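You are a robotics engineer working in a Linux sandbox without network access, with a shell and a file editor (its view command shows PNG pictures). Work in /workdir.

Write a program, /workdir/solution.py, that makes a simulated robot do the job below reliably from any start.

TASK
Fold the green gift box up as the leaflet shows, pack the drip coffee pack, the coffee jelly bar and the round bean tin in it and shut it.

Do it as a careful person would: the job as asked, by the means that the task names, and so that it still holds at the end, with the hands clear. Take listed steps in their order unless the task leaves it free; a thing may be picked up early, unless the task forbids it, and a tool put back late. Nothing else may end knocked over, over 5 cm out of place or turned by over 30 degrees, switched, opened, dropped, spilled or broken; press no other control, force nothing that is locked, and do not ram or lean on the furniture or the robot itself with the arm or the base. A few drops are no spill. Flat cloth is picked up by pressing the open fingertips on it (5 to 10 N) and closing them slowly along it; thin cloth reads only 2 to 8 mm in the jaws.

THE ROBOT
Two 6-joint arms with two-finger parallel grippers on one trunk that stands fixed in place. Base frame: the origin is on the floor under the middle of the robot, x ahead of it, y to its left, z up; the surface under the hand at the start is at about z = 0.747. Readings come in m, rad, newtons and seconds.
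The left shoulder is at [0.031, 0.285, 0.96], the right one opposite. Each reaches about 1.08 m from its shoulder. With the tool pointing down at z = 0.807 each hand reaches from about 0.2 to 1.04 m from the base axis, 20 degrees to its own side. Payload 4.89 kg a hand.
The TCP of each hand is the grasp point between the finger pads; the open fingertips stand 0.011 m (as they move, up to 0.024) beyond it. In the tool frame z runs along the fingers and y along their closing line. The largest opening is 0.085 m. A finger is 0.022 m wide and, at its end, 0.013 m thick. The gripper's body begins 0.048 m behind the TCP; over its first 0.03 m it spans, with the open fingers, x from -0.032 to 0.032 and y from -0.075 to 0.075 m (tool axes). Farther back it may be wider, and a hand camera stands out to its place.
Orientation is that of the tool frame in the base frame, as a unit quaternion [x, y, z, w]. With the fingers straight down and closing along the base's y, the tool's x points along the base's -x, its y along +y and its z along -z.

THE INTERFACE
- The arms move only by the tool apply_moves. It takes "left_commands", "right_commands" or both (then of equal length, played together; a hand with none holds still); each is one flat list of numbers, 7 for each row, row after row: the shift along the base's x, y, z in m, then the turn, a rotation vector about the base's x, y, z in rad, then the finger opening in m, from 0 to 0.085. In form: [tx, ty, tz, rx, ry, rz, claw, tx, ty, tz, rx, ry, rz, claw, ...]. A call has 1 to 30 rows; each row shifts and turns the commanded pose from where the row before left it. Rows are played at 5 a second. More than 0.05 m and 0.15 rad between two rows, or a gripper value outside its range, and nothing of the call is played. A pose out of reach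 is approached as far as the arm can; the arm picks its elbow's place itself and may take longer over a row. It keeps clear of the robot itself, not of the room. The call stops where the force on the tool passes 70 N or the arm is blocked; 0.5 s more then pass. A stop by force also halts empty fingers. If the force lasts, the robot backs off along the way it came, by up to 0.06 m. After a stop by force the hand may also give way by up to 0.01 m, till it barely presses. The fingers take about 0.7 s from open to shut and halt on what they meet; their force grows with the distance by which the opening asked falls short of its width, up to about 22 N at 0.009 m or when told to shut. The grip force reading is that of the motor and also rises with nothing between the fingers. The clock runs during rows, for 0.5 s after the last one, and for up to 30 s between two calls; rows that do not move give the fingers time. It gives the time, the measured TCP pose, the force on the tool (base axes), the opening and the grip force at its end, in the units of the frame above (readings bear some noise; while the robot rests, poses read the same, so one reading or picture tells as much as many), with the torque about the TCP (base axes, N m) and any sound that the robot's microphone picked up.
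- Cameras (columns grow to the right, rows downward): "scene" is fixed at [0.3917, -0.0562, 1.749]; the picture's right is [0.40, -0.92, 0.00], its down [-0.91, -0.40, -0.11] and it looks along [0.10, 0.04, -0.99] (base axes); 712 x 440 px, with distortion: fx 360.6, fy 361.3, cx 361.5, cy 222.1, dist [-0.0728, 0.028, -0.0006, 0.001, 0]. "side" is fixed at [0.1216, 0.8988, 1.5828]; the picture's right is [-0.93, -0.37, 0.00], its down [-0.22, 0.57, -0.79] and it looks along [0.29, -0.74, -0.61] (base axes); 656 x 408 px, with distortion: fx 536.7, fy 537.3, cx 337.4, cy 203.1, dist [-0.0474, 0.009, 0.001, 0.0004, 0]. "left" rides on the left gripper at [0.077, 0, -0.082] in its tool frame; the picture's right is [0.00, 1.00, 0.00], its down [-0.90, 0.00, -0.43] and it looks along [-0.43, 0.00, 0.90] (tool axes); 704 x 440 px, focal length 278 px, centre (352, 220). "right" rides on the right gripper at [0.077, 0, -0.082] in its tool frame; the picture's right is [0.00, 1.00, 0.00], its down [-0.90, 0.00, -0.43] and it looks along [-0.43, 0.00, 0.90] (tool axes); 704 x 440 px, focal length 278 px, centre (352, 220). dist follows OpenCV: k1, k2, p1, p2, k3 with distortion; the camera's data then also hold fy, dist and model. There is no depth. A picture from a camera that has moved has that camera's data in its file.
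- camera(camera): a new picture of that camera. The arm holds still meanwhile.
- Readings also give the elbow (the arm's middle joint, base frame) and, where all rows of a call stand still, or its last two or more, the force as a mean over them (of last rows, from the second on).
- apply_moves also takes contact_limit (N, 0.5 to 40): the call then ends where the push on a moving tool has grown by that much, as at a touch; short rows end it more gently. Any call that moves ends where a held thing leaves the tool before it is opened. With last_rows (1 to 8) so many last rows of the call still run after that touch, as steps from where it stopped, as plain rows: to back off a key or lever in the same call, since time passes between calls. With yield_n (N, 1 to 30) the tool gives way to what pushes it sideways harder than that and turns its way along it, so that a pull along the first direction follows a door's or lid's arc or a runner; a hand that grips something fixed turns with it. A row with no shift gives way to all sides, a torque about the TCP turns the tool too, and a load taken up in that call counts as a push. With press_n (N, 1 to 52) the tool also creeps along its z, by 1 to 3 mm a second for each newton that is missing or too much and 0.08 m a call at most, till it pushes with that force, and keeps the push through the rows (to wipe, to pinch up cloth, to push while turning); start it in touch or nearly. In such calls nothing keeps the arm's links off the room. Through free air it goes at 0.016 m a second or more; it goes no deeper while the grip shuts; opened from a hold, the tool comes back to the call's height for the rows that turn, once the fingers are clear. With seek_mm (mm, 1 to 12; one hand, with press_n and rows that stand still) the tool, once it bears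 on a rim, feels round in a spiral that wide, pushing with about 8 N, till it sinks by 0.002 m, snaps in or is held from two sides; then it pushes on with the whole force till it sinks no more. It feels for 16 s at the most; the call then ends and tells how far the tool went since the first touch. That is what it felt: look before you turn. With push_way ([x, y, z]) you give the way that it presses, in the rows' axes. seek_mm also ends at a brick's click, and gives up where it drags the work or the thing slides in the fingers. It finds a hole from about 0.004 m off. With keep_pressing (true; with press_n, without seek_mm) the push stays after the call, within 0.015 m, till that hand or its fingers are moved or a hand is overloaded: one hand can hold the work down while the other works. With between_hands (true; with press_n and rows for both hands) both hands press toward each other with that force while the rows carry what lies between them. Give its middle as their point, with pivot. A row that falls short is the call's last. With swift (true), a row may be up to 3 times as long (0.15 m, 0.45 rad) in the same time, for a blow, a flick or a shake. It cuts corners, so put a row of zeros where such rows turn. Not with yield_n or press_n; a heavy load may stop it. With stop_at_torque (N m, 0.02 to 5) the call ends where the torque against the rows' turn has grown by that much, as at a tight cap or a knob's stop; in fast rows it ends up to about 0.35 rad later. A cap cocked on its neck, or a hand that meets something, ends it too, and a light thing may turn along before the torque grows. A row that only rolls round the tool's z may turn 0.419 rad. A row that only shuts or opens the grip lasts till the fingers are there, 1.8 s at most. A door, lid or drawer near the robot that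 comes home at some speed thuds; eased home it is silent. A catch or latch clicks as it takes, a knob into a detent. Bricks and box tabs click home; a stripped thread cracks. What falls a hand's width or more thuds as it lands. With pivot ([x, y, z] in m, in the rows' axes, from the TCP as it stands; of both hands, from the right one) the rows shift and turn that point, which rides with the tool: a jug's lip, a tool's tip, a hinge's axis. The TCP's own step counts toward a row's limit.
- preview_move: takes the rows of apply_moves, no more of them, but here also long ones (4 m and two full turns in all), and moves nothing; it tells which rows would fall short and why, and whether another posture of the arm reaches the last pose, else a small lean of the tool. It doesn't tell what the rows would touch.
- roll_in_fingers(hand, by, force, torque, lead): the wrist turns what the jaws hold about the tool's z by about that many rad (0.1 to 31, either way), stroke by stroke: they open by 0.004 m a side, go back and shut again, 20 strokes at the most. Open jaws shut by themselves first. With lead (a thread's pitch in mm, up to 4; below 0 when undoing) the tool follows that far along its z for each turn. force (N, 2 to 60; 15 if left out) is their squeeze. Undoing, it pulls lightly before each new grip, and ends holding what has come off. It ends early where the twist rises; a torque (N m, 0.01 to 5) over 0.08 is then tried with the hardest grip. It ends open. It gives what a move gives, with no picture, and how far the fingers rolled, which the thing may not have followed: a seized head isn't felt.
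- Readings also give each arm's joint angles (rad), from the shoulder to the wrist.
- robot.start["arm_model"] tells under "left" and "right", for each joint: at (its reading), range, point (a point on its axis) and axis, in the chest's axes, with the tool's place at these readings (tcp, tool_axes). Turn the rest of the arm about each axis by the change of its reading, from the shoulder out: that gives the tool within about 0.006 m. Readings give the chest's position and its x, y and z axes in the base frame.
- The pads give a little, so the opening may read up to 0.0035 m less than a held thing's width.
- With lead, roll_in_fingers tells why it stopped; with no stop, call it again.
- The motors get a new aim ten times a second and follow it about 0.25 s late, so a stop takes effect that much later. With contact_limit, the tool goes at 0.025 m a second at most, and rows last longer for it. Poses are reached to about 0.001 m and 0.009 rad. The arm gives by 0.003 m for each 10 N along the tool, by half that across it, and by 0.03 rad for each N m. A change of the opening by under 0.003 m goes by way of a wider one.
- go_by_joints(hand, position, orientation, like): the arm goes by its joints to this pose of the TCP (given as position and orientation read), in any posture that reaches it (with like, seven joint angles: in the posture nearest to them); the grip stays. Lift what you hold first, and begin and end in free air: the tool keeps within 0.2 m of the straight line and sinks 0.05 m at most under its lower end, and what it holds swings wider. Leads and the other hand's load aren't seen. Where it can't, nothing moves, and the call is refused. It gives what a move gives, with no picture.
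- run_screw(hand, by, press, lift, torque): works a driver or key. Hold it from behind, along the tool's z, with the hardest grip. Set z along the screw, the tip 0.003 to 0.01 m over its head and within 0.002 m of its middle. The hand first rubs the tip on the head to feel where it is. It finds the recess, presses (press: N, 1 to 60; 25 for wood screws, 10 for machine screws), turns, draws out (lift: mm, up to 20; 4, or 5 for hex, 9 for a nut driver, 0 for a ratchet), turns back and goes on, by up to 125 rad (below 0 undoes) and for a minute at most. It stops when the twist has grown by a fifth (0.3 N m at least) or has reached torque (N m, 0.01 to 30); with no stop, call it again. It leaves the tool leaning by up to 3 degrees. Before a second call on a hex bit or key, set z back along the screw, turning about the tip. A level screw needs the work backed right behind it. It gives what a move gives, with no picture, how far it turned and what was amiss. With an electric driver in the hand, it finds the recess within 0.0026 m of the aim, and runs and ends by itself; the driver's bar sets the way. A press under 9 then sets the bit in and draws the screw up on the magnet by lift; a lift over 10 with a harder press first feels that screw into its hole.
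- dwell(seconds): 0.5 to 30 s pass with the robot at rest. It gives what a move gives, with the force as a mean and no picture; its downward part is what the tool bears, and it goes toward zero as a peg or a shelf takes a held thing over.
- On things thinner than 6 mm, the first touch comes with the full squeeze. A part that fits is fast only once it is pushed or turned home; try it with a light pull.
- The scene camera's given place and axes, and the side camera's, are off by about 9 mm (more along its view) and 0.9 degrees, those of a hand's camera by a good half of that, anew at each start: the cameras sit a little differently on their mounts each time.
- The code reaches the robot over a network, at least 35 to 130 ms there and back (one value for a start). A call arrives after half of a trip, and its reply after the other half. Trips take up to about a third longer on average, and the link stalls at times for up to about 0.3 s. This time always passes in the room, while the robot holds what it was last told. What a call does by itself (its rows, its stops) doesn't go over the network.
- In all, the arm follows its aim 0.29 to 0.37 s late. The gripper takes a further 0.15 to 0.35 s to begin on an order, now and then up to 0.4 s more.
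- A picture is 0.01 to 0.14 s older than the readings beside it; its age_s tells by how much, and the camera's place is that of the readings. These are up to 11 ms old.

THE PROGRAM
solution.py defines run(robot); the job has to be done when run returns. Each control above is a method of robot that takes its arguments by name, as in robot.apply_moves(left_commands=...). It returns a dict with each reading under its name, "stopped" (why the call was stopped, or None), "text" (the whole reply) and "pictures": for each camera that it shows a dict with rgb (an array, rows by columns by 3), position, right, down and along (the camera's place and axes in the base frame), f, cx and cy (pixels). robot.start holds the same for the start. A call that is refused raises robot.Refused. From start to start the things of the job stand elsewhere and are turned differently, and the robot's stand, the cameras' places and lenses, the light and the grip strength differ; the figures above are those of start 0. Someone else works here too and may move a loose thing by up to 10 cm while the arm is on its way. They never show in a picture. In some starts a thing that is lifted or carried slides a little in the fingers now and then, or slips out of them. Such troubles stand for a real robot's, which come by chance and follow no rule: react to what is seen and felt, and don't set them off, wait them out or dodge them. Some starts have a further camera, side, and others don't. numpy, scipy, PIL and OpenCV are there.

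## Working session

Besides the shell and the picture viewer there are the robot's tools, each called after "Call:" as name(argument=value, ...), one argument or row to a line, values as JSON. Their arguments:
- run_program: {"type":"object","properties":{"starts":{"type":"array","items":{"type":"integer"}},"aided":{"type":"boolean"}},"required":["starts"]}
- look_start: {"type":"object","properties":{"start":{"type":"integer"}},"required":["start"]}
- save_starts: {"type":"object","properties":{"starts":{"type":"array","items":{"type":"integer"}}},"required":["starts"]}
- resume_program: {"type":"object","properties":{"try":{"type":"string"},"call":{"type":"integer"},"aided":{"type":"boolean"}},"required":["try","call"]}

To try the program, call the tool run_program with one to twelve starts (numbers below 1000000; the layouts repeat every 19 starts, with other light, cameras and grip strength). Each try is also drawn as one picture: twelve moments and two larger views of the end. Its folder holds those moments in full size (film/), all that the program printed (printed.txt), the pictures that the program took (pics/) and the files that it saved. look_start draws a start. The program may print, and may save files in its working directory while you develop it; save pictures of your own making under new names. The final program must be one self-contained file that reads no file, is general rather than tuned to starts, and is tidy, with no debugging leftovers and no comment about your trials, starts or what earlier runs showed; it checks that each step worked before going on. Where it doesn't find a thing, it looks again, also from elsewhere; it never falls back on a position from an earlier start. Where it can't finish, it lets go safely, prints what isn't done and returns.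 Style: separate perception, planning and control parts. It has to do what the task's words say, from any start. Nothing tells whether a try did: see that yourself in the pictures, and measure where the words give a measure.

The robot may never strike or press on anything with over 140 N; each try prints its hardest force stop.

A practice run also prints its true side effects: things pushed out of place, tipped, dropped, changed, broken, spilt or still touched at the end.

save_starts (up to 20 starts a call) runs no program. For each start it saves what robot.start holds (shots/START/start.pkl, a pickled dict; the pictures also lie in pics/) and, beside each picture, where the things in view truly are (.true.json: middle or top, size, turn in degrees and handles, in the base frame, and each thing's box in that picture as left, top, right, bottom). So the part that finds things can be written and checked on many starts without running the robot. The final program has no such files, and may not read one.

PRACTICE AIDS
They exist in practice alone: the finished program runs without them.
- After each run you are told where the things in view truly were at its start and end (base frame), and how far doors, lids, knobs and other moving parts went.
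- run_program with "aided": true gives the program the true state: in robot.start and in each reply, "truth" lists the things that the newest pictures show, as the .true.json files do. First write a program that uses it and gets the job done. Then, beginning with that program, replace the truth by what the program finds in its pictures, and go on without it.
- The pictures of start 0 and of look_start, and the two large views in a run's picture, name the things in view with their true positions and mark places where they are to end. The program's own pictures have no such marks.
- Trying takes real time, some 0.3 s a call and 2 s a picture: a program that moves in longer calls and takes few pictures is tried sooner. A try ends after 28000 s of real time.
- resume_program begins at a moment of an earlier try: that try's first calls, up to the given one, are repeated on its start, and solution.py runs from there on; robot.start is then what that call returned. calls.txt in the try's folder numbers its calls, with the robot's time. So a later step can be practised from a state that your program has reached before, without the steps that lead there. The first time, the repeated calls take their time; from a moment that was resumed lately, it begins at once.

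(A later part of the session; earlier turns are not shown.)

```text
truly, at the start (base frame, m): green gift box middle [0.502, 0.049, 0.748], turned -98.0 degrees; drip coffee pack middle [0.675, 0.518, 0.758], turned 150.0 degrees; green gift box inside top [0.506, 0.048, 0.749], turned -98.0 degrees; coffee jelly bar middle [0.648, 0.374, 0.757], turned -29.0 degrees; round bean tin middle [0.498, -0.275, 0.758], turned -62.0 degrees; green gift box right lid wing middle [0.662, -0.081, 0.748], turned to 0.0 degrees (shut 90.0, open 0.0); green gift box right back ear middle [0.572, -0.075, 0.748], turned to 0.0 degrees (shut 90.0, open 0.0); green gift box lid middle [0.675, 0.025, 0.748], turned to -0.0 degrees (shut 90.0, open 0.0); green gift box back wall middle [0.589, 0.037, 0.748], turned to -0.0 degrees (shut 90.0, open 0.0); green gift box tuck flap middle [0.758, 0.014, 0.748], turned to -0.0 degrees (shut 90.0, open 0.0); green gift box right outer wall middle [0.485, -0.073, 0.748], turned to -0.0 degrees (shut 90.0, open 0.0); green gift box right wall top middle [0.481, -0.107, 0.748], turned to 0.0 degrees (shut 90.0, open 0.0); green gift box right inner wall middle [0.476, -0.141, 0.748], turned to 0.0 degrees (shut 90.0, open 0.0); green gift box left lid wing middle [0.691, 0.131, 0.748], turned to 0.0 degrees (shut 90.0, open 0.0); green gift box left back ear middle [0.603, 0.149, 0.748], turned to 0.0 degrees (shut 90.0, open 0.0); green gift box right front ear middle [0.401, -0.052, 0.748], turned to -0.0 degrees (shut 90.0, open 0.0)
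truly, at the end (base frame, m): green gift box middle [0.604, 0.031, 0.748], turned -91.0 degrees; drip coffee pack middle [0.61, 0.082, 0.76], turned 178.0 degrees; green gift box inside top [0.608, 0.031, 0.749], turned -91.0 degrees; coffee jelly bar middle [0.603, -0.029, 0.759], turned 1.0 degrees; round bean tin middle [0.604, 0.021, 0.76], turned -65.0 degrees; green gift box left wall top middle [0.606, 0.12, 0.812], turned to 88.7 degrees (shut 90.0, open 0.0); green gift box right wall top middle [0.603, -0.058, 0.812], turned to 90.1 degrees (shut 90.0, open 0.0); green gift box left lid wing middle [0.605, 0.114, 0.789], turned to 89.0 degrees (shut 90.0, open 0.0); green gift box left outer wall middle [0.606, 0.122, 0.78], turned to 89.6 degrees (shut 90.0, open 0.0); green gift box left inner wall middle [0.606, 0.117, 0.781], turned to 90.6 degrees (shut 90.0, open 0.0); green gift box left front ear middle [0.575, 0.12, 0.779], turned to 89.5 degrees (shut 90.0, open 0.0); green gift box right lid wing middle [0.602, -0.052, 0.789], turned to 89.0 degrees (shut 90.0, open 0.0); green gift box left back ear middle [0.637, 0.119, 0.778], turned to 89.5 degrees (shut 90.0, open 0.0); green gift box right outer wall middle [0.603, -0.06, 0.78], turned to 89.6 degrees (shut 90.0, open 0.0); green gift box right inner wall middle [0.603, -0.055, 0.781], turned to 89.3 degrees (shut 90.0, open 0.0); green gift box right back ear middle [0.634, -0.058, 0.778], turned to 89.5 degrees (shut 90.0, open 0.0)
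truly, parts that move: green gift box right lid wing turns from 90 (shut) to 0 (open) degrees: 0 at the start, -10.7 to 95.7 on the way, 89 at the end; green gift box right back ear turns from 90 (shut) to 0 (open) degrees: 0 at the start, 0 to 141.3 on the way, 89.5 at the end; green gift box lid turns from 90 (shut) to 0 (open) degrees: -0 at the start, -6.9 to 88.3 on the way, 88.3 at the end; green gift box back wall turns from 90 (shut) to 0 (open) degrees: -0 at the start, -0.1 to 90.8 on the way, 90.7 at the end; green gift box tuck flap turns from 90 (shut) to 0 (open) degrees: -0 at the start, -0 to 139.2 on the way, 91.3 at the end; green gift box right outer wall turns from 90 (shut) to 0 (open) degrees: -0 at the start, -0.5 to 91.8 on the way, 89.6 at the end; green gift box right wall top turns from 90 (shut) to 0 (open) degrees: 0 at the start, -0.1 to 103.8 on the way, 90.1 at the end; green gift box right inner wall turns from 90 (shut) to 0 (open) degrees: 0 at the start, 0 to 96.9 on the way, 89.3 at the end
Trouble: stopped in row 8 (left hand): the held thing left the tool.
The box is folded, packed and shut.

start 373: the program ran to its end; ended at 769 s after 505 calls; force stops 0; side effects: none; picture: runs/101_start373/film.png
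truly, at the start (base frame, m): green gift box middle [0.662, 0.08, 0.748], turned -96.0 degrees; drip coffee pack middle [0.75, 0.351, 0.758], turned -55.0 degrees; green gift box inside top [0.666, 0.08, 0.749], turned -96.0 degrees; coffee jelly bar middle [0.854, 0.253, 0.757], turned 98.0 degrees; round bean tin middle [0.706, -0.396, 0.758], turned 154.0 degrees; green gift box right inner wall middle [0.642, -0.11, 0.748], turned to 0.0 degrees (shut 90.0, open 0.0); green gift box left inner wall middle [0.683, 0.27, 0.748], turned to 0.0 degrees (shut 90.0, open 0.0); green gift box right wall top middle [0.645, -0.076, 0.748], turned to 0.0 degrees (shut 90.0, open 0.0); green gift box left front ear middle [0.588, 0.202, 0.748], turned to -0.0 degrees (shut 90.0, open 0.0); green gift box left wall top middle [0.679, 0.236, 0.748], turned to 0.0 degrees (shut 90.0, open 0.0); green gift box right outer wall middle [0.649, -0.042, 0.748], turned to -0.0 degrees (shut 90.0, open 0.0); green gift box left outer wall middle [0.675, 0.202, 0.748], turned to -0.0 degrees (shut 90.0, open 0.0); green gift box right back ear middle [0.736, -0.042, 0.748], turned to 0.0 degrees (shut 90.0, open 0.0); green gift box right front ear middle [0.564, -0.023, 0.748], turned to -0.0 degrees (shut 90.0, open 0.0); green gift box left back ear middle [0.76, 0.183, 0.748], turned to 0.0 degrees (shut 90.0, open 0.0); green gift box right lid wing middle [0.826, -0.045, 0.748], turned to 0.0 degrees (shut 90.0, open 0.0)
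truly, at the end (base frame, m): green gift box middle [0.601, 0.069, 0.748], turned -91.0 degrees; drip coffee pack middle [0.606, 0.115, 0.76], turned -3.0 degrees; green gift box inside top [0.605, 0.069, 0.749], turned -91.0 degrees; coffee jelly bar middle [0.597, 0.01, 0.759], turned 177.0 degrees; round bean tin middle [0.601, 0.06, 0.76], turned 152.0 degrees; green gift box left wall top middle [0.601, 0.158, 0.812], turned to 88.7 degrees (shut 90.0, open 0.0); green gift box right wall top middle [0.6, -0.02, 0.812], turned to 88.6 degrees (shut 90.0, open 0.0); green gift box left lid wing middle [0.6, 0.152, 0.788], turned to 89.0 degrees (shut 90.0, open 0.0); green gift box right lid wing middle [0.599, -0.014, 0.788], turned to 89.0 degrees (shut 90.0, open 0.0); green gift box left outer wall middle [0.601, 0.16, 0.78], turned to 89.6 degrees (shut 90.0, open 0.0); green gift box right outer wall middle [0.6, -0.022, 0.78], turned to 89.6 degrees (shut 90.0, open 0.0); green gift box left inner wall middle [0.601, 0.155, 0.781], turned to 90.7 degrees (shut 90.0, open 0.0); green gift box right inner wall middle [0.6, -0.017, 0.781], turned to 90.7 degrees (shut 90.0, open 0.0); green gift box left front ear middle [0.57, 0.158, 0.779], turned to 89.5 degrees (shut 90.0, open 0.0); green gift box right back ear middle [0.631, -0.02, 0.778], turned to 89.5 degrees (shut 90.0, open 0.0); green gift box right front ear middle [0.568, -0.019, 0.779], turned to 89.5 degrees (shut 90.0, open 0.0)
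truly, parts that move: green gift box right inner wall turns from 90 (shut) to 0 (open) degrees: 0 at the start, 0 to 93 on the way, 90.7 at the end; green gift box left inner wall turns from 90 (shut) to 0 (open) degrees: 0 at the start, 0 to 95.4 on the way, 90.7 at the end; green gift box right wall top turns from 90 (shut) to 0 (open) degrees: 0 at the start, -0.2 to 103.9 on the way, 88.6 at the end; green gift box left front ear turns from 90 (shut) to 0 (open) degrees: -0 at the start, -0 to 133.9 on the way, 89.5 at the end; green gift box left wall top turns from 90 (shut) to 0 (open) degrees: 0 at the start, 0 to 103.7 on the way, 88.7 at the end; green gift box right outer wall turns from 90 (shut) to 0 (open) degrees: -0 at the start, -0.5 to 90.4 on the way, 89.6 at the end; green gift box left outer wall turns from 90 (shut) to 0 (open) degrees: -0 at the start, -0.5 to 90.4 on the way, 89.6 at the end; green gift box right back ear turns from 90 (shut) to 0 (open) degrees: 0 at the start, 0 to 137.6 on the way, 89.5 at the end
The box is folded, packed and shut.

start 374: the program ran to its end; ended at 819 s after 532 calls; force stops 0; side effects: none; picture: runs/101_start374/film.png
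truly, at the start (base frame, m): green gift box middle [0.715, 0.079, 0.748], turned -129.0 degrees; drip coffee pack middle [0.646, 0.267, 0.758], turned -55.0 degrees; green gift box inside top [0.718, 0.076, 0.749], turned -129.0 degrees; coffee jelly bar middle [0.861, 0.333, 0.757], turned -118.0 degrees; round bean tin middle [0.728, -0.373, 0.758], turned -95.0 degrees; green gift box left front ear middle [0.718, 0.221, 0.748], turned to -0.0 degrees (shut 90.0, open 0.0); green gift box right lid wing middle [0.786, -0.114, 0.748], turned to 0.0 degrees (shut 90.0, open 0.0); green gift box right inner wall middle [0.596, -0.071, 0.748], turned to 0.0 degrees (shut 90.0, open 0.0); green gift box right back ear middle [0.712, -0.064, 0.748], turned to 0.0 degrees (shut 90.0, open 0.0); green gift box right wall top middle [0.617, -0.045, 0.748], turned to 0.0 degrees (shut 90.0, open 0.0); green gift box front wall middle [0.646, 0.133, 0.748], turned to 0.0 degrees (shut 90.0, open 0.0); green gift box right outer wall middle [0.638, -0.018, 0.748], turned to -0.0 degrees (shut 90.0, open 0.0); green gift box left inner wall middle [0.834, 0.228, 0.748], turned to 0.0 degrees (shut 90.0, open 0.0); green gift box left wall top middle [0.813, 0.202, 0.748], turned to 0.0 degrees (shut 90.0, open 0.0); green gift box left outer wall middle [0.791, 0.175, 0.748], turned to -0.0 degrees (shut 90.0, open 0.0); green gift box lid middle [0.852, -0.03, 0.748], turned to -0.0 degrees (shut 90.0, open 0.0)
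truly, at the end (base frame, m): green gift box middle [0.651, 0.066, 0.748], turned -95.0 degrees; drip coffee pack middle [0.659, 0.117, 0.76], turned -6.0 degrees; green gift box inside top [0.655, 0.066, 0.749], turned -95.0 degrees; coffee jelly bar middle [0.647, 0.006, 0.759], turned 175.0 degrees; round bean tin middle [0.651, 0.055, 0.76], turned -103.0 degrees; green gift box right wall top middle [0.643, -0.022, 0.812], turned to 88.4 degrees (shut 90.0, open 0.0); green gift box left wall top middle [0.659, 0.155, 0.812], turned to 88.3 degrees (shut 90.0, open 0.0); green gift box right lid wing middle [0.645, -0.017, 0.788], turned to 89.0 degrees (shut 90.0, open 0.0); green gift box left lid wing middle [0.659, 0.149, 0.788], turned to 89.0 degrees (shut 90.0, open 0.0); green gift box right outer wall middle [0.643, -0.025, 0.78], turned to 89.6 degrees (shut 90.0, open 0.0); green gift box left outer wall middle [0.659, 0.157, 0.78], turned to 89.6 degrees (shut 90.0, open 0.0); green gift box right back ear middle [0.674, -0.025, 0.779], turned to 89.5 degrees (shut 90.0, open 0.0); green gift box left front ear middle [0.627, 0.157, 0.779], turned to 89.5 degrees (shut 90.0, open 0.0); green gift box right inner wall middle [0.643, -0.019, 0.781], turned to 90.9 degrees (shut 90.0, open 0.0); green gift box left inner wall middle [0.658, 0.152, 0.781], turned to 91.1 degrees (shut 90.0, open 0.0); green gift box right front ear middle [0.611, -0.019, 0.779], turned to 89.5 degrees (shut 90.0, open 0.0)
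truly, parts that move: green gift box left front ear turns from 90 (shut) to 0 (open) degrees: -0 at the start, -0.1 to 135.2 on the way, 89.5 at the end; green gift box right lid wing turns from 90 (shut) to 0 (open) degrees: 0 at the start, -8.2 to 92.4 on the way, 89 at the end; green gift box right inner wall turns from 90 (shut) to 0 (open) degrees: 0 at the start, 0 to 95.5 on the way, 90.9 at the end; green gift box right back ear turns from 90 (shut) to 0 (open) degrees: 0 at the start, 0 to 141.8 on the way, 89.5 at the end; green gift box right wall top turns from 90 (shut) to 0 (open) degrees: 0 at the start, -0.4 to 99.8 on the way, 88.4 at the end; green gift box front wall turns from 90 (shut) to 0 (open) degrees: 0 at the start, -25.4 to 136.6 on the way, 89.2 at the end; green gift box right outer wall turns from 90 (shut) to 0 (open) degrees: -0 at the start, -0.4 to 91.6 on the way, 89.6 at the end; green gift box left inner wall turns from 90 (shut) to 0 (open) degrees: 0 at the start, 0 to 104.2 on the way, 91.1 at the end
Trouble: the coffee jelly bar is not in the fingers.
The box is folded, packed and shut.

start 375: the program ran to its end; ended at 821 s after 554 calls; force stops 0; side effects: none; picture: runs/101_start375/film.png
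truly, at the start (base frame, m): green gift box middle [0.748, -0.01, 0.748], turned -36.0 degrees; drip coffee pack middle [0.669, 0.207, 0.758], turned 22.0 degrees; green gift box inside top [0.75, -0.007, 0.749], turned -36.0 degrees; coffee jelly bar middle [0.822, 0.326, 0.757], turned -119.0 degrees; round bean tin middle [0.707, -0.296, 0.758], turned -104.0 degrees; green gift box left lid wing middle [0.765, 0.194, 0.748], turned to 0.0 degrees (shut 90.0, open 0.0); green gift box left front ear middle [0.605, -0.013, 0.748], turned to -0.0 degrees (shut 90.0, open 0.0); green gift box front wall middle [0.696, -0.081, 0.748], turned to 0.0 degrees (shut 90.0, open 0.0); green gift box left back ear middle [0.707, 0.126, 0.748], turned to 0.0 degrees (shut 90.0, open 0.0); green gift box tuck flap middle [0.9, 0.198, 0.748], turned to -0.0 degrees (shut 90.0, open 0.0); green gift box left inner wall middle [0.593, 0.102, 0.748], turned to -0.0 degrees (shut 90.0, open 0.0); green gift box right front ear middle [0.788, -0.147, 0.748], turned to -0.0 degrees (shut 90.0, open 0.0); green gift box lid middle [0.851, 0.131, 0.748], turned to -0.0 degrees (shut 90.0, open 0.0); green gift box left wall top middle [0.621, 0.082, 0.748], turned to -0.0 degrees (shut 90.0, open 0.0); green gift box left outer wall middle [0.648, 0.062, 0.748], turned to -0.0 degrees (shut 90.0, open 0.0); green gift box back wall middle [0.8, 0.061, 0.748], turned to -0.0 degrees (shut 90.0, open 0.0)
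truly, at the end (base frame, m): green gift box middle [0.659, 0.07, 0.748], turned -88.0 degrees; drip coffee pack middle [0.658, 0.121, 0.76], turned 2.0 degrees; green gift box inside top [0.663, 0.07, 0.749], turned -88.0 degrees; coffee jelly bar middle [0.663, 0.01, 0.759], turned -175.0 degrees; round bean tin middle [0.658, 0.062, 0.76], turned -105.0 degrees; green gift box left wall top middle [0.656, 0.158, 0.812], turned to 88.4 degrees (shut 90.0, open 0.0); green gift box right wall top middle [0.662, -0.019, 0.812], turned to 89.0 degrees (shut 90.0, open 0.0); green gift box left lid wing middle [0.655, 0.152, 0.788], turned to 89.0 degrees (shut 90.0, open 0.0); green gift box right lid wing middle [0.661, -0.013, 0.788], turned to 89.0 degrees (shut 90.0, open 0.0); green gift box left outer wall middle [0.656, 0.161, 0.78], turned to 89.6 degrees (shut 90.0, open 0.0); green gift box right outer wall middle [0.662, -0.021, 0.78], turned to 89.6 degrees (shut 90.0, open 0.0); green gift box left inner wall middle [0.656, 0.155, 0.781], turned to 91.0 degrees (shut 90.0, open 0.0); green gift box right inner wall middle [0.662, -0.016, 0.781], turned to 90.4 degrees (shut 90.0, open 0.0); green gift box left back ear middle [0.687, 0.159, 0.778], turned to 89.5 degrees (shut 90.0, open 0.0); green gift box right front ear middle [0.63, -0.02, 0.779], turned to 89.5 degrees (shut 90.0, open 0.0); green gift box left front ear middle [0.624, 0.157, 0.779], turned to 89.5 degrees (shut 90.0, open 0.0)
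truly, parts that move: green gift box left lid wing turns from 90 (shut) to 0 (open) degrees: 0 at the start, 0 to 95 on the way, 89 at the end; green gift box left front ear turns from 90 (shut) to 0 (open) degrees: -0 at the start, -0 to 135 on the way, 89.5 at the end; green gift box front wall turns from 90 (shut) to 0 (open) degrees: 0 at the start, -24.1 to 135.8 on the way, 88.7 at the end; green gift box left back ear turns from 90 (shut) to 0 (open) degrees: 0 at the start, 0 to 137.6 on the way, 89.5 at the end; green gift box tuck flap turns from 90 (shut) to 0 (open) degrees: -0 at the start, -0 to 138.9 on the way, 90.9 at the end; green gift box left inner wall turns from 90 (shut) to 0 (open) degrees: -0 at the start, -0 to 94.3 on the way, 91 at the end; green gift box right front ear turns from 90 (shut) to 0 (open) degrees: -0 at the start, -0 to 132.7 on the way, 89.5 at the end; green gift box lid turns from 90 (shut) to 0 (open) degrees: -0 at the start, -7.4 to 88.7 on the way, 88.7 at the end
Trouble: stopped in row 6 (left hand): the held thing left the tool.
Trouble: the coffee jelly bar is not in the fingers.
The box is folded, packed and shut.
```

```bash
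cd /workdir; python3 dev/chk.py 101; cat dev/chk.py | head -30
```

```text
# chk.py RUN : last look into the box and last look at the shut box, for every try
import sys,glob,json,os
import numpy as np
from PIL import Image,ImageDraw
sys.path.insert(0,'/workdir/dev'); from mont import mont
ims=[]
for d in sorted(glob.glob(f'/workdir/runs/{sys.argv[1]}*/'),key=lambda d:int(d.split('start')[1][:-1])):
    best=None
    for f in sorted(glob.glob(d+'pics/*_left.json')+glob.glob(d+'pics/*_right.json')):
        j=json.load(open(f)); p=j['position']
        if abs(p[2]-(0.747+0.165+0.024+0.082-0.0))<0.007 and abs(p[1]-0.06)<0.1 and abs(j['along'][1])<0.06 and abs(j['along'][0]-0.43)<0.03: best=f
    a=Image.open(best.replace('.json','.png')).convert('RGB').crop((200,50,504,270)).rotate(0)
    b=Image.open(sorted(glob.glob(d+'pics/*_right.png'))[-1]).convert('RGB').crop((380,100,704,335)).resize((304,220))
    ImageDraw.Draw(a).text((3,3),d.split('start')[1][:-1]+' '+os.path.basename(best)[:3],fill='yellow'); ims+=[a,b]
mont(ims,'/workdir/dev/m.png',4,1.0)
```

View /workdir/dev/m.png

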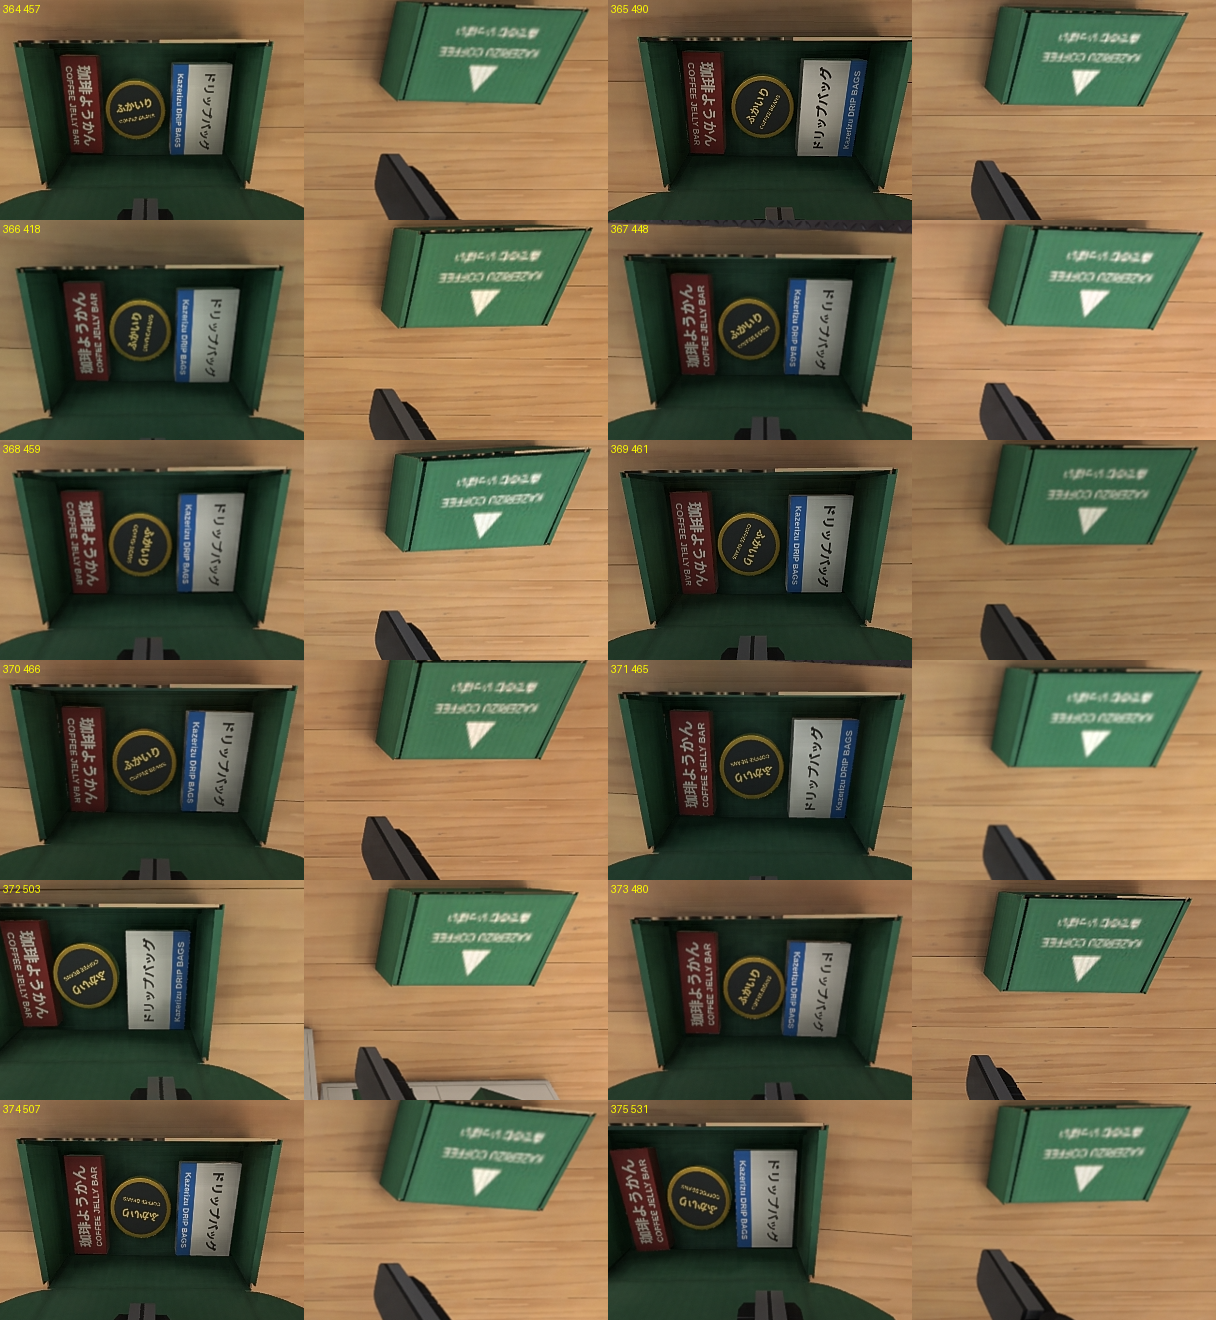

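Call:
run_program(
  starts=[362,376,377,378,379,380,381,382,383,384,385,386],
  aided=false,
)

```text
start 362: the program ran to its end; ended at 745 s after 488 calls; force stops 0; side effects: none; picture: runs/102_start362/film.png
truly, at the start (base frame, m): green gift box middle [0.687, -0.023, 0.748], turned -108.0 degrees; drip coffee pack middle [0.653, 0.31, 0.758], turned 94.0 degrees; green gift box inside top [0.691, -0.024, 0.749], turned -108.0 degrees; coffee jelly bar middle [0.779, 0.296, 0.757], turned -14.0 degrees; round bean tin middle [0.582, -0.368, 0.758], turned -103.0 degrees; green gift box left inner wall middle [0.746, 0.159, 0.748], turned to 0.0 degrees (shut 90.0, open 0.0); green gift box left front ear middle [0.64, 0.111, 0.748], turned to -0.0 degrees (shut 90.0, open 0.0); green gift box left wall top middle [0.736, 0.126, 0.748], turned to 0.0 degrees (shut 90.0, open 0.0); green gift box right inner wall middle [0.628, -0.205, 0.748], turned to 0.0 degrees (shut 90.0, open 0.0); green gift box right wall top middle [0.639, -0.173, 0.748], turned to 0.0 degrees (shut 90.0, open 0.0); green gift box left outer wall middle [0.725, 0.094, 0.748], turned to -0.0 degrees (shut 90.0, open 0.0); green gift box right outer wall middle [0.649, -0.14, 0.748], turned to -0.0 degrees (shut 90.0, open 0.0); green gift box right front ear middle [0.57, -0.104, 0.748], turned to -0.0 degrees (shut 90.0, open 0.0); green gift box right back ear middle [0.735, -0.158, 0.748], turned to 0.0 degrees (shut 90.0, open 0.0); green gift box left back ear middle [0.804, 0.058, 0.748], turned to 0.0 degrees (shut 90.0, open 0.0); green gift box front wall middle [0.604, 0.004, 0.748], turned to 0.0 degrees (shut 90.0, open 0.0)
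truly, at the end (base frame, m): green gift box middle [0.601, 0.075, 0.748], turned -92.0 degrees; drip coffee pack middle [0.605, 0.128, 0.76], turned 179.0 degrees; green gift box inside top [0.605, 0.075, 0.749], turned -92.0 degrees; coffee jelly bar middle [0.6, 0.016, 0.759], turned -2.0 degrees; round bean tin middle [0.598, 0.066, 0.76], turned -104.0 degrees; green gift box left wall top middle [0.603, 0.164, 0.812], turned to 88.3 degrees (shut 90.0, open 0.0); green gift box right wall top middle [0.598, -0.013, 0.812], turned to 88.4 degrees (shut 90.0, open 0.0); green gift box left lid wing middle [0.604, 0.158, 0.788], turned to 89.0 degrees (shut 90.0, open 0.0); green gift box right lid wing middle [0.599, -0.008, 0.788], turned to 89.0 degrees (shut 90.0, open 0.0); green gift box left outer wall middle [0.603, 0.166, 0.78], turned to 89.6 degrees (shut 90.0, open 0.0); green gift box right outer wall middle [0.598, -0.016, 0.78], turned to 89.6 degrees (shut 90.0, open 0.0); green gift box left inner wall middle [0.603, 0.161, 0.781], turned to 91.1 degrees (shut 90.0, open 0.0); green gift box left front ear middle [0.572, 0.165, 0.779], turned to 89.5 degrees (shut 90.0, open 0.0); green gift box right inner wall middle [0.598, -0.011, 0.781], turned to 90.9 degrees (shut 90.0, open 0.0); green gift box left back ear middle [0.635, 0.163, 0.779], turned to 89.5 degrees (shut 90.0, open 0.0); green gift box right back ear middle [0.629, -0.014, 0.779], turned to 89.5 degrees (shut 90.0, open 0.0)
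truly, parts that move: green gift box left inner wall turns from 90 (shut) to 0 (open) degrees: 0 at the start, 0 to 98.7 on the way, 91.1 at the end; green gift box left front ear turns from 90 (shut) to 0 (open) degrees: -0 at the start, -0 to 136 on the way, 89.5 at the end; green gift box left wall top turns from 90 (shut) to 0 (open) degrees: 0 at the start, -0.4 to 100 on the way, 88.3 at the end; green gift box right inner wall turns from 90 (shut) to 0 (open) degrees: 0 at the start, 0 to 100.4 on the way, 90.9 at the end; green gift box right wall top turns from 90 (shut) to 0 (open) degrees: 0 at the start, 0 to 95.7 on the way, 88.4 at the end; green gift box left outer wall turns from 90 (shut) to 0 (open) degrees: -0 at the start, -0.5 to 92.4 on the way, 89.6 at the end; green gift box right outer wall turns from 90 (shut) to 0 (open) degrees: -0 at the start, -0.5 to 91.8 on the way, 89.6 at the end; green gift box right front ear turns from 90 (shut) to 0 (open) degrees: -0 at the start, -0 to 133.2 on the way, 89.5 at the end
The box is folded, packed and shut.

start 376: the program ran to its end; ended at 885 s after 588 calls; force stops 0; side effects: none; picture: runs/102_start376/film.png
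truly, at the start (base frame, m): green gift box middle [0.583, 0.046, 0.748], turned -78.0 degrees; drip coffee pack middle [0.548, 0.461, 0.758], turned -125.0 degrees; green gift box inside top [0.587, 0.047, 0.749], turned -78.0 degrees; coffee jelly bar middle [0.465, 0.262, 0.757], turned -102.0 degrees; round bean tin middle [0.531, -0.242, 0.758], turned 24.0 degrees; green gift box right front ear middle [0.521, -0.082, 0.748], turned to -0.0 degrees (shut 90.0, open 0.0); green gift box right wall top middle [0.615, -0.108, 0.748], turned to 0.0 degrees (shut 90.0, open 0.0); green gift box right inner wall middle [0.622, -0.141, 0.748], turned to 0.0 degrees (shut 90.0, open 0.0); green gift box right outer wall middle [0.608, -0.074, 0.748], turned to -0.0 degrees (shut 90.0, open 0.0); green gift box front wall middle [0.497, 0.028, 0.748], turned to 0.0 degrees (shut 90.0, open 0.0); green gift box right back ear middle [0.691, -0.047, 0.748], turned to 0.0 degrees (shut 90.0, open 0.0); green gift box left inner wall middle [0.544, 0.233, 0.748], turned to 0.0 degrees (shut 90.0, open 0.0); green gift box left wall top middle [0.551, 0.2, 0.748], turned to 0.0 degrees (shut 90.0, open 0.0); green gift box back wall middle [0.669, 0.064, 0.748], turned to -0.0 degrees (shut 90.0, open 0.0); green gift box left back ear middle [0.645, 0.175, 0.748], turned to 0.0 degrees (shut 90.0, open 0.0); green gift box left outer wall middle [0.558, 0.167, 0.748], turned to -0.0 degrees (shut 90.0, open 0.0)
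truly, at the end (base frame, m): green gift box middle [0.587, 0.03, 0.748], turned -92.0 degrees; drip coffee pack middle [0.592, 0.083, 0.76], turned 176.0 degrees; green gift box inside top [0.591, 0.03, 0.749], turned -92.0 degrees; coffee jelly bar middle [0.588, -0.03, 0.759], turned 180.0 degrees; round bean tin middle [0.586, 0.019, 0.76], turned 26.0 degrees; green gift box left wall top middle [0.591, 0.119, 0.812], turned to 88.5 degrees (shut 90.0, open 0.0); green gift box right wall top middle [0.584, -0.058, 0.812], turned to 88.5 degrees (shut 90.0, open 0.0); green gift box left lid wing middle [0.591, 0.113, 0.787], turned to 89.0 degrees (shut 90.0, open 0.0); green gift box right lid wing middle [0.584, -0.052, 0.787], turned to 89.0 degrees (shut 90.0, open 0.0); green gift box left outer wall middle [0.591, 0.121, 0.78], turned to 89.6 degrees (shut 90.0, open 0.0); green gift box right outer wall middle [0.583, -0.061, 0.78], turned to 89.6 degrees (shut 90.0, open 0.0); green gift box left inner wall middle [0.591, 0.116, 0.781], turned to 90.8 degrees (shut 90.0, open 0.0); green gift box right inner wall middle [0.584, -0.055, 0.781], turned to 90.8 degrees (shut 90.0, open 0.0); green gift box right back ear middle [0.615, -0.059, 0.778], turned to 89.5 degrees (shut 90.0, open 0.0); green gift box left front ear middle [0.56, 0.12, 0.778], turned to 89.5 degrees (shut 90.0, open 0.0); green gift box left back ear middle [0.622, 0.118, 0.778], turned to 89.5 degrees (shut 90.0, open 0.0)
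truly, parts that move: green gift box right front ear turns from 90 (shut) to 0 (open) degrees: -0 at the start, -0 to 137.6 on the way, 89.5 at the end; green gift box right wall top turns from 90 (shut) to 0 (open) degrees: 0 at the start, 0 to 103.3 on the way, 88.5 at the end; green gift box right inner wall turns from 90 (shut) to 0 (open) degrees: 0 at the start, 0 to 107.6 on the way, 90.8 at the end; green gift box right outer wall turns from 90 (shut) to 0 (open) degrees: -0 at the start, -0.5 to 91.2 on the way, 89.6 at the end; green gift box front wall turns from 90 (shut) to 0 (open) degrees: 0 at the start, -22.8 to 135.4 on the way, 90.4 at the end; green gift box right back ear turns from 90 (shut) to 0 (open) degrees: 0 at the start, 0 to 133.9 on the way, 89.5 at the end; green gift box left inner wall turns from 90 (shut) to 0 (open) degrees: 0 at the start, 0 to 95.7 on the way, 90.8 at the end; green gift box left wall top turns from 90 (shut) to 0 (open) degrees: 0 at the start, 0 to 103.4 on the way, 88.5 at the end
Trouble: stopped in row 8 (left hand): the held thing left the tool.
The box is folded, packed and shut.

start 377: the program ran to its end; ended at 822 s after 553 calls; force stops 0; side effects: none; picture: runs/102_start377/film.png
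truly, at the start (base frame, m): green gift box middle [0.596, 0.024, 0.748], turned -112.0 degrees; drip coffee pack middle [0.554, 0.315, 0.758], turned -90.0 degrees; green gift box inside top [0.6, 0.022, 0.749], turned -112.0 degrees; coffee jelly bar middle [0.682, 0.266, 0.758], turned -71.0 degrees; round bean tin middle [0.526, -0.252, 0.758], turned -167.0 degrees; green gift box right back ear middle [0.634, -0.114, 0.748], turned to 0.0 degrees (shut 90.0, open 0.0); green gift box right lid wing middle [0.72, -0.141, 0.748], turned to 0.0 degrees (shut 90.0, open 0.0); green gift box right inner wall middle [0.525, -0.154, 0.748], turned to 0.0 degrees (shut 90.0, open 0.0); green gift box right wall top middle [0.538, -0.122, 0.748], turned to 0.0 degrees (shut 90.0, open 0.0); green gift box right outer wall middle [0.55, -0.09, 0.748], turned to -0.0 degrees (shut 90.0, open 0.0); green gift box left inner wall middle [0.668, 0.201, 0.748], turned to -0.0 degrees (shut 90.0, open 0.0); green gift box back wall middle [0.678, -0.009, 0.748], turned to -0.0 degrees (shut 90.0, open 0.0); green gift box lid middle [0.759, -0.042, 0.748], turned to -0.0 degrees (shut 90.0, open 0.0); green gift box left wall top middle [0.655, 0.17, 0.748], turned to -0.0 degrees (shut 90.0, open 0.0); green gift box right front ear middle [0.474, -0.049, 0.748], turned to -0.0 degrees (shut 90.0, open 0.0); green gift box tuck flap middle [0.836, -0.073, 0.748], turned to -0.0 degrees (shut 90.0, open 0.0)
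truly, at the end (base frame, m): green gift box middle [0.61, 0.072, 0.748], turned -94.0 degrees; drip coffee pack middle [0.617, 0.121, 0.76], turned -4.0 degrees; green gift box inside top [0.614, 0.071, 0.749], turned -94.0 degrees; coffee jelly bar middle [0.603, 0.012, 0.759], turned -6.0 degrees; round bean tin middle [0.609, 0.061, 0.76], turned -177.0 degrees; green gift box right wall top middle [0.605, -0.017, 0.812], turned to 87.4 degrees (shut 90.0, open 0.0); green gift box left wall top middle [0.616, 0.16, 0.812], turned to 88.5 degrees (shut 90.0, open 0.0); green gift box right lid wing middle [0.603, -0.011, 0.788], turned to 89.0 degrees (shut 90.0, open 0.0); green gift box left lid wing middle [0.614, 0.154, 0.788], turned to 89.0 degrees (shut 90.0, open 0.0); green gift box right outer wall middle [0.604, -0.019, 0.78], turned to 89.6 degrees (shut 90.0, open 0.0); green gift box right inner wall middle [0.605, -0.014, 0.781], turned to 92.0 degrees (shut 90.0, open 0.0); green gift box left outer wall middle [0.616, 0.162, 0.78], turned to 89.6 degrees (shut 90.0, open 0.0); green gift box right back ear middle [0.635, -0.019, 0.778], turned to 89.5 degrees (shut 90.0, open 0.0); green gift box left inner wall middle [0.616, 0.157, 0.781], turned to 90.9 degrees (shut 90.0, open 0.0); green gift box left front ear middle [0.584, 0.162, 0.779], turned to 89.5 degrees (shut 90.0, open 0.0); green gift box right front ear middle [0.573, -0.015, 0.779], turned to 89.5 degrees (shut 90.0, open 0.0)
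truly, parts that move: green gift box right back ear turns from 90 (shut) to 0 (open) degrees: 0 at the start, 0 to 140.4 on the way, 89.5 at the end; green gift box right lid wing turns from 90 (shut) to 0 (open) degrees: 0 at the start, -9.1 to 94.6 on the way, 89 at the end; green gift box right inner wall turns from 90 (shut) to 0 (open) degrees: 0 at the start, 0 to 92.6 on the way, 92 at the end; green gift box right wall top turns from 90 (shut) to 0 (open) degrees: 0 at the start, -0.1 to 103.3 on the way, 87.4 at the end; green gift box right outer wall turns from 90 (shut) to 0 (open) degrees: -0 at the start, -0.4 to 91.3 on the way, 89.6 at the end; green gift box left inner wall turns from 90 (shut) to 0 (open) degrees: -0 at the start, -0 to 95.6 on the way, 90.9 at the end; green gift box back wall turns from 90 (shut) to 0 (open) degrees: -0 at the start, -0 to 91.2 on the way, 91.2 at the end; green gift box lid turns from 90 (shut) to 0 (open) degrees: -0 at the start, -7.2 to 88.2 on the way, 88.2 at the end
The box is folded, packed and shut.

start 378: the program ran to its end; ended at 900 s after 614 calls; force stops 0; side effects: none; picture: runs/102_start378/film.png
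truly, at the start (base frame, m): green gift box middle [0.613, 0.08, 0.748], turned -75.0 degrees; drip coffee pack middle [0.589, 0.318, 0.76], turned -12.0 degrees; green gift box inside top [0.617, 0.081, 0.749], turned -75.0 degrees; coffee jelly bar middle [0.783, 0.147, 0.759], turned -175.0 degrees; round bean tin middle [0.597, -0.225, 0.758], turned 21.0 degrees; green gift box left inner wall middle [0.563, 0.264, 0.748], turned to -0.0 degrees (shut 90.0, open 0.0); green gift box left wall top middle [0.572, 0.232, 0.748], turned to -0.0 degrees (shut 90.0, open 0.0); green gift box left outer wall middle [0.581, 0.199, 0.748], turned to 0.0 degrees (shut 90.0, open 0.0); green gift box left back ear middle [0.667, 0.212, 0.748], turned to 0.0 degrees (shut 90.0, open 0.0); green gift box left front ear middle [0.5, 0.167, 0.748], turned to -0.0 degrees (shut 90.0, open 0.0); green gift box left lid wing middle [0.755, 0.228, 0.748], turned to 0.0 degrees (shut 90.0, open 0.0); green gift box right inner wall middle [0.663, -0.105, 0.748], turned to -0.0 degrees (shut 90.0, open 0.0); green gift box right wall top middle [0.654, -0.072, 0.748], turned to -0.0 degrees (shut 90.0, open 0.0); green gift box right front ear middle [0.559, -0.052, 0.748], turned to -0.0 degrees (shut 90.0, open 0.0); green gift box right outer wall middle [0.645, -0.039, 0.748], turned to -0.0 degrees (shut 90.0, open 0.0); green gift box back wall middle [0.698, 0.103, 0.748], turned to 0.0 degrees (shut 90.0, open 0.0)
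truly, at the end (base frame, m): green gift box middle [0.596, 0.069, 0.748], turned -96.0 degrees; drip coffee pack middle [0.607, 0.121, 0.76], turned -8.0 degrees; green gift box inside top [0.6, 0.069, 0.749], turned -96.0 degrees; coffee jelly bar middle [0.589, 0.01, 0.759], turned 173.0 degrees; round bean tin middle [0.595, 0.063, 0.76], turned 21.0 degrees; green gift box left wall top middle [0.606, 0.157, 0.812], turned to 87.7 degrees (shut 90.0, open 0.0); green gift box right wall top middle [0.586, -0.019, 0.812], turned to 88.3 degrees (shut 90.0, open 0.0); green gift box left lid wing middle [0.605, 0.151, 0.788], turned to 89.0 degrees (shut 90.0, open 0.0); green gift box right lid wing middle [0.587, -0.013, 0.788], turned to 89.0 degrees (shut 90.0, open 0.0); green gift box left outer wall middle [0.606, 0.16, 0.78], turned to 89.6 degrees (shut 90.0, open 0.0); green gift box right outer wall middle [0.586, -0.021, 0.78], turned to 89.6 degrees (shut 90.0, open 0.0); green gift box left front ear middle [0.575, 0.161, 0.778], turned to 89.5 degrees (shut 90.0, open 0.0); green gift box right back ear middle [0.617, -0.022, 0.779], turned to 89.5 degrees (shut 90.0, open 0.0); green gift box left inner wall middle [0.605, 0.154, 0.781], turned to 91.7 degrees (shut 90.0, open 0.0); green gift box right inner wall middle [0.586, -0.016, 0.781], turned to 91.0 degrees (shut 90.0, open 0.0); green gift box left back ear middle [0.637, 0.154, 0.779], turned to 89.5 degrees (shut 90.0, open 0.0)
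truly, parts that move: green gift box left inner wall turns from 90 (shut) to 0 (open) degrees: -0 at the start, -0 to 92.8 on the way, 91.7 at the end; green gift box left wall top turns from 90 (shut) to 0 (open) degrees: -0 at the start, -0.3 to 102.9 on the way, 87.7 at the end; green gift box left outer wall turns from 90 (shut) to 0 (open) degrees: 0 at the start, -0.5 to 90.5 on the way, 89.6 at the end; green gift box left back ear turns from 90 (shut) to 0 (open) degrees: 0 at the start, 0 to 137.5 on the way, 89.5 at the end; green gift box left front ear turns from 90 (shut) to 0 (open) degrees: -0 at the start, -0 to 134 on the way, 89.5 at the end; green gift box left lid wing turns from 90 (shut) to 0 (open) degrees: 0 at the start, 0 to 96.5 on the way, 89 at the end; green gift box right inner wall turns from 90 (shut) to 0 (open) degrees: -0 at the start, -0 to 93.4 on the way, 91 at the end; green gift box right wall top turns from 90 (shut) to 0 (open) degrees: -0 at the start, -0.4 to 103.8 on the way, 88.3 at the end
Trouble: stopped in row 2 (left hand): the held thing left the tool.
Trouble: the front wall did not stay up.
Trouble: stopped in row 9 (left hand): the held thing left the tool.
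The box is folded, packed and shut.

start 379: the program ran to its end; ended at 796 s after 520 calls; force stops 1, the hardest at 70 N; side effects: none; picture: runs/102_start379/film.png
truly, at the start (base frame, m): green gift box middle [0.549, 0.041, 0.748], turned -150.0 degrees; drip coffee pack middle [0.638, 0.278, 0.758], turned 162.0 degrees; green gift box inside top [0.551, 0.038, 0.749], turned -150.0 degrees; coffee jelly bar middle [0.491, 0.367, 0.757], turned 136.0 degrees; round bean tin middle [0.599, -0.309, 0.758], turned 116.0 degrees; green gift box right lid wing middle [0.546, -0.164, 0.748], turned to 0.0 degrees (shut 90.0, open 0.0); green gift box right back ear middle [0.495, -0.09, 0.748], turned to 0.0 degrees (shut 90.0, open 0.0); green gift box lid middle [0.637, -0.109, 0.748], turned to -0.0 degrees (shut 90.0, open 0.0); green gift box back wall middle [0.593, -0.034, 0.748], turned to -0.0 degrees (shut 90.0, open 0.0); green gift box tuck flap middle [0.68, -0.181, 0.748], turned to -0.0 degrees (shut 90.0, open 0.0); green gift box right outer wall middle [0.443, -0.021, 0.748], turned to -0.0 degrees (shut 90.0, open 0.0); green gift box right wall top middle [0.413, -0.038, 0.748], turned to -0.0 degrees (shut 90.0, open 0.0); green gift box right inner wall middle [0.384, -0.056, 0.748], turned to -0.0 degrees (shut 90.0, open 0.0); green gift box left lid wing middle [0.73, -0.056, 0.748], turned to 0.0 degrees (shut 90.0, open 0.0); green gift box left back ear middle [0.69, 0.024, 0.748], turned to 0.0 degrees (shut 90.0, open 0.0); green gift box left front ear middle [0.602, 0.173, 0.748], turned to -0.0 degrees (shut 90.0, open 0.0)
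truly, at the end (base frame, m): green gift box middle [0.589, 0.07, 0.748], turned -94.0 degrees; drip coffee pack middle [0.593, 0.119, 0.76], turned 174.0 degrees; green gift box inside top [0.593, 0.07, 0.749], turned -94.0 degrees; coffee jelly bar middle [0.586, 0.011, 0.759], turned 177.0 degrees; round bean tin middle [0.58, 0.058, 0.76], turned 116.0 degrees; green gift box right wall top middle [0.583, -0.018, 0.812], turned to 88.8 degrees (shut 90.0, open 0.0); green gift box left wall top middle [0.595, 0.159, 0.812], turned to 87.1 degrees (shut 90.0, open 0.0); green gift box right lid wing middle [0.584, -0.013, 0.788], turned to 89.0 degrees (shut 90.0, open 0.0); green gift box right outer wall middle [0.583, -0.021, 0.78], turned to 89.6 degrees (shut 90.0, open 0.0); green gift box right back ear middle [0.614, -0.02, 0.779], turned to 89.5 degrees (shut 90.0, open 0.0); green gift box left lid wing middle [0.596, 0.153, 0.788], turned to 89.0 degrees (shut 90.0, open 0.0); green gift box right inner wall middle [0.583, -0.016, 0.781], turned to 90.6 degrees (shut 90.0, open 0.0); green gift box left outer wall middle [0.596, 0.161, 0.78], turned to 89.6 degrees (shut 90.0, open 0.0); green gift box left inner wall middle [0.595, 0.156, 0.781], turned to 92.2 degrees (shut 90.0, open 0.0); green gift box right front ear middle [0.552, -0.016, 0.778], turned to 89.5 degrees (shut 90.0, open 0.0); green gift box left front ear middle [0.564, 0.161, 0.778], turned to 89.5 degrees (shut 90.0, open 0.0)
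truly, parts that move: green gift box right lid wing turns from 90 (shut) to 0 (open) degrees: 0 at the start, -8.8 to 97.7 on the way, 89 at the end; green gift box right back ear turns from 90 (shut) to 0 (open) degrees: 0 at the start, 0 to 136.5 on the way, 89.5 at the end; green gift box lid turns from 90 (shut) to 0 (open) degrees: -0 at the start, -8 to 91.3 on the way, 90.4 at the end; green gift box back wall turns from 90 (shut) to 0 (open) degrees: -0 at the start, -0 to 133.6 on the way, 89.6 at the end; green gift box tuck flap turns from 90 (shut) to 0 (open) degrees: -0 at the start, -3 to 136.7 on the way, 89.2 at the end; green gift box right outer wall turns from 90 (shut) to 0 (open) degrees: -0 at the start, -0.2 to 90.4 on the way, 89.6 at the end; green gift box right wall top turns from 90 (shut) to 0 (open) degrees: -0 at the start, -0.4 to 103.5 on the way, 88.8 at the end; green gift box right inner wall turns from 90 (shut) to 0 (open) degrees: -0 at the start, -0 to 92 on the way, 90.6 at the end
Trouble: stopped in row 4 (left hand): the force on the tool passed its limit at 70 N (the readings are from after the stop).
The box is folded, packed and shut.

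start 380: the program ran to its end; ended at 861 s after 589 calls; force stops 0; side effects: none; picture: runs/102_start380/film.png
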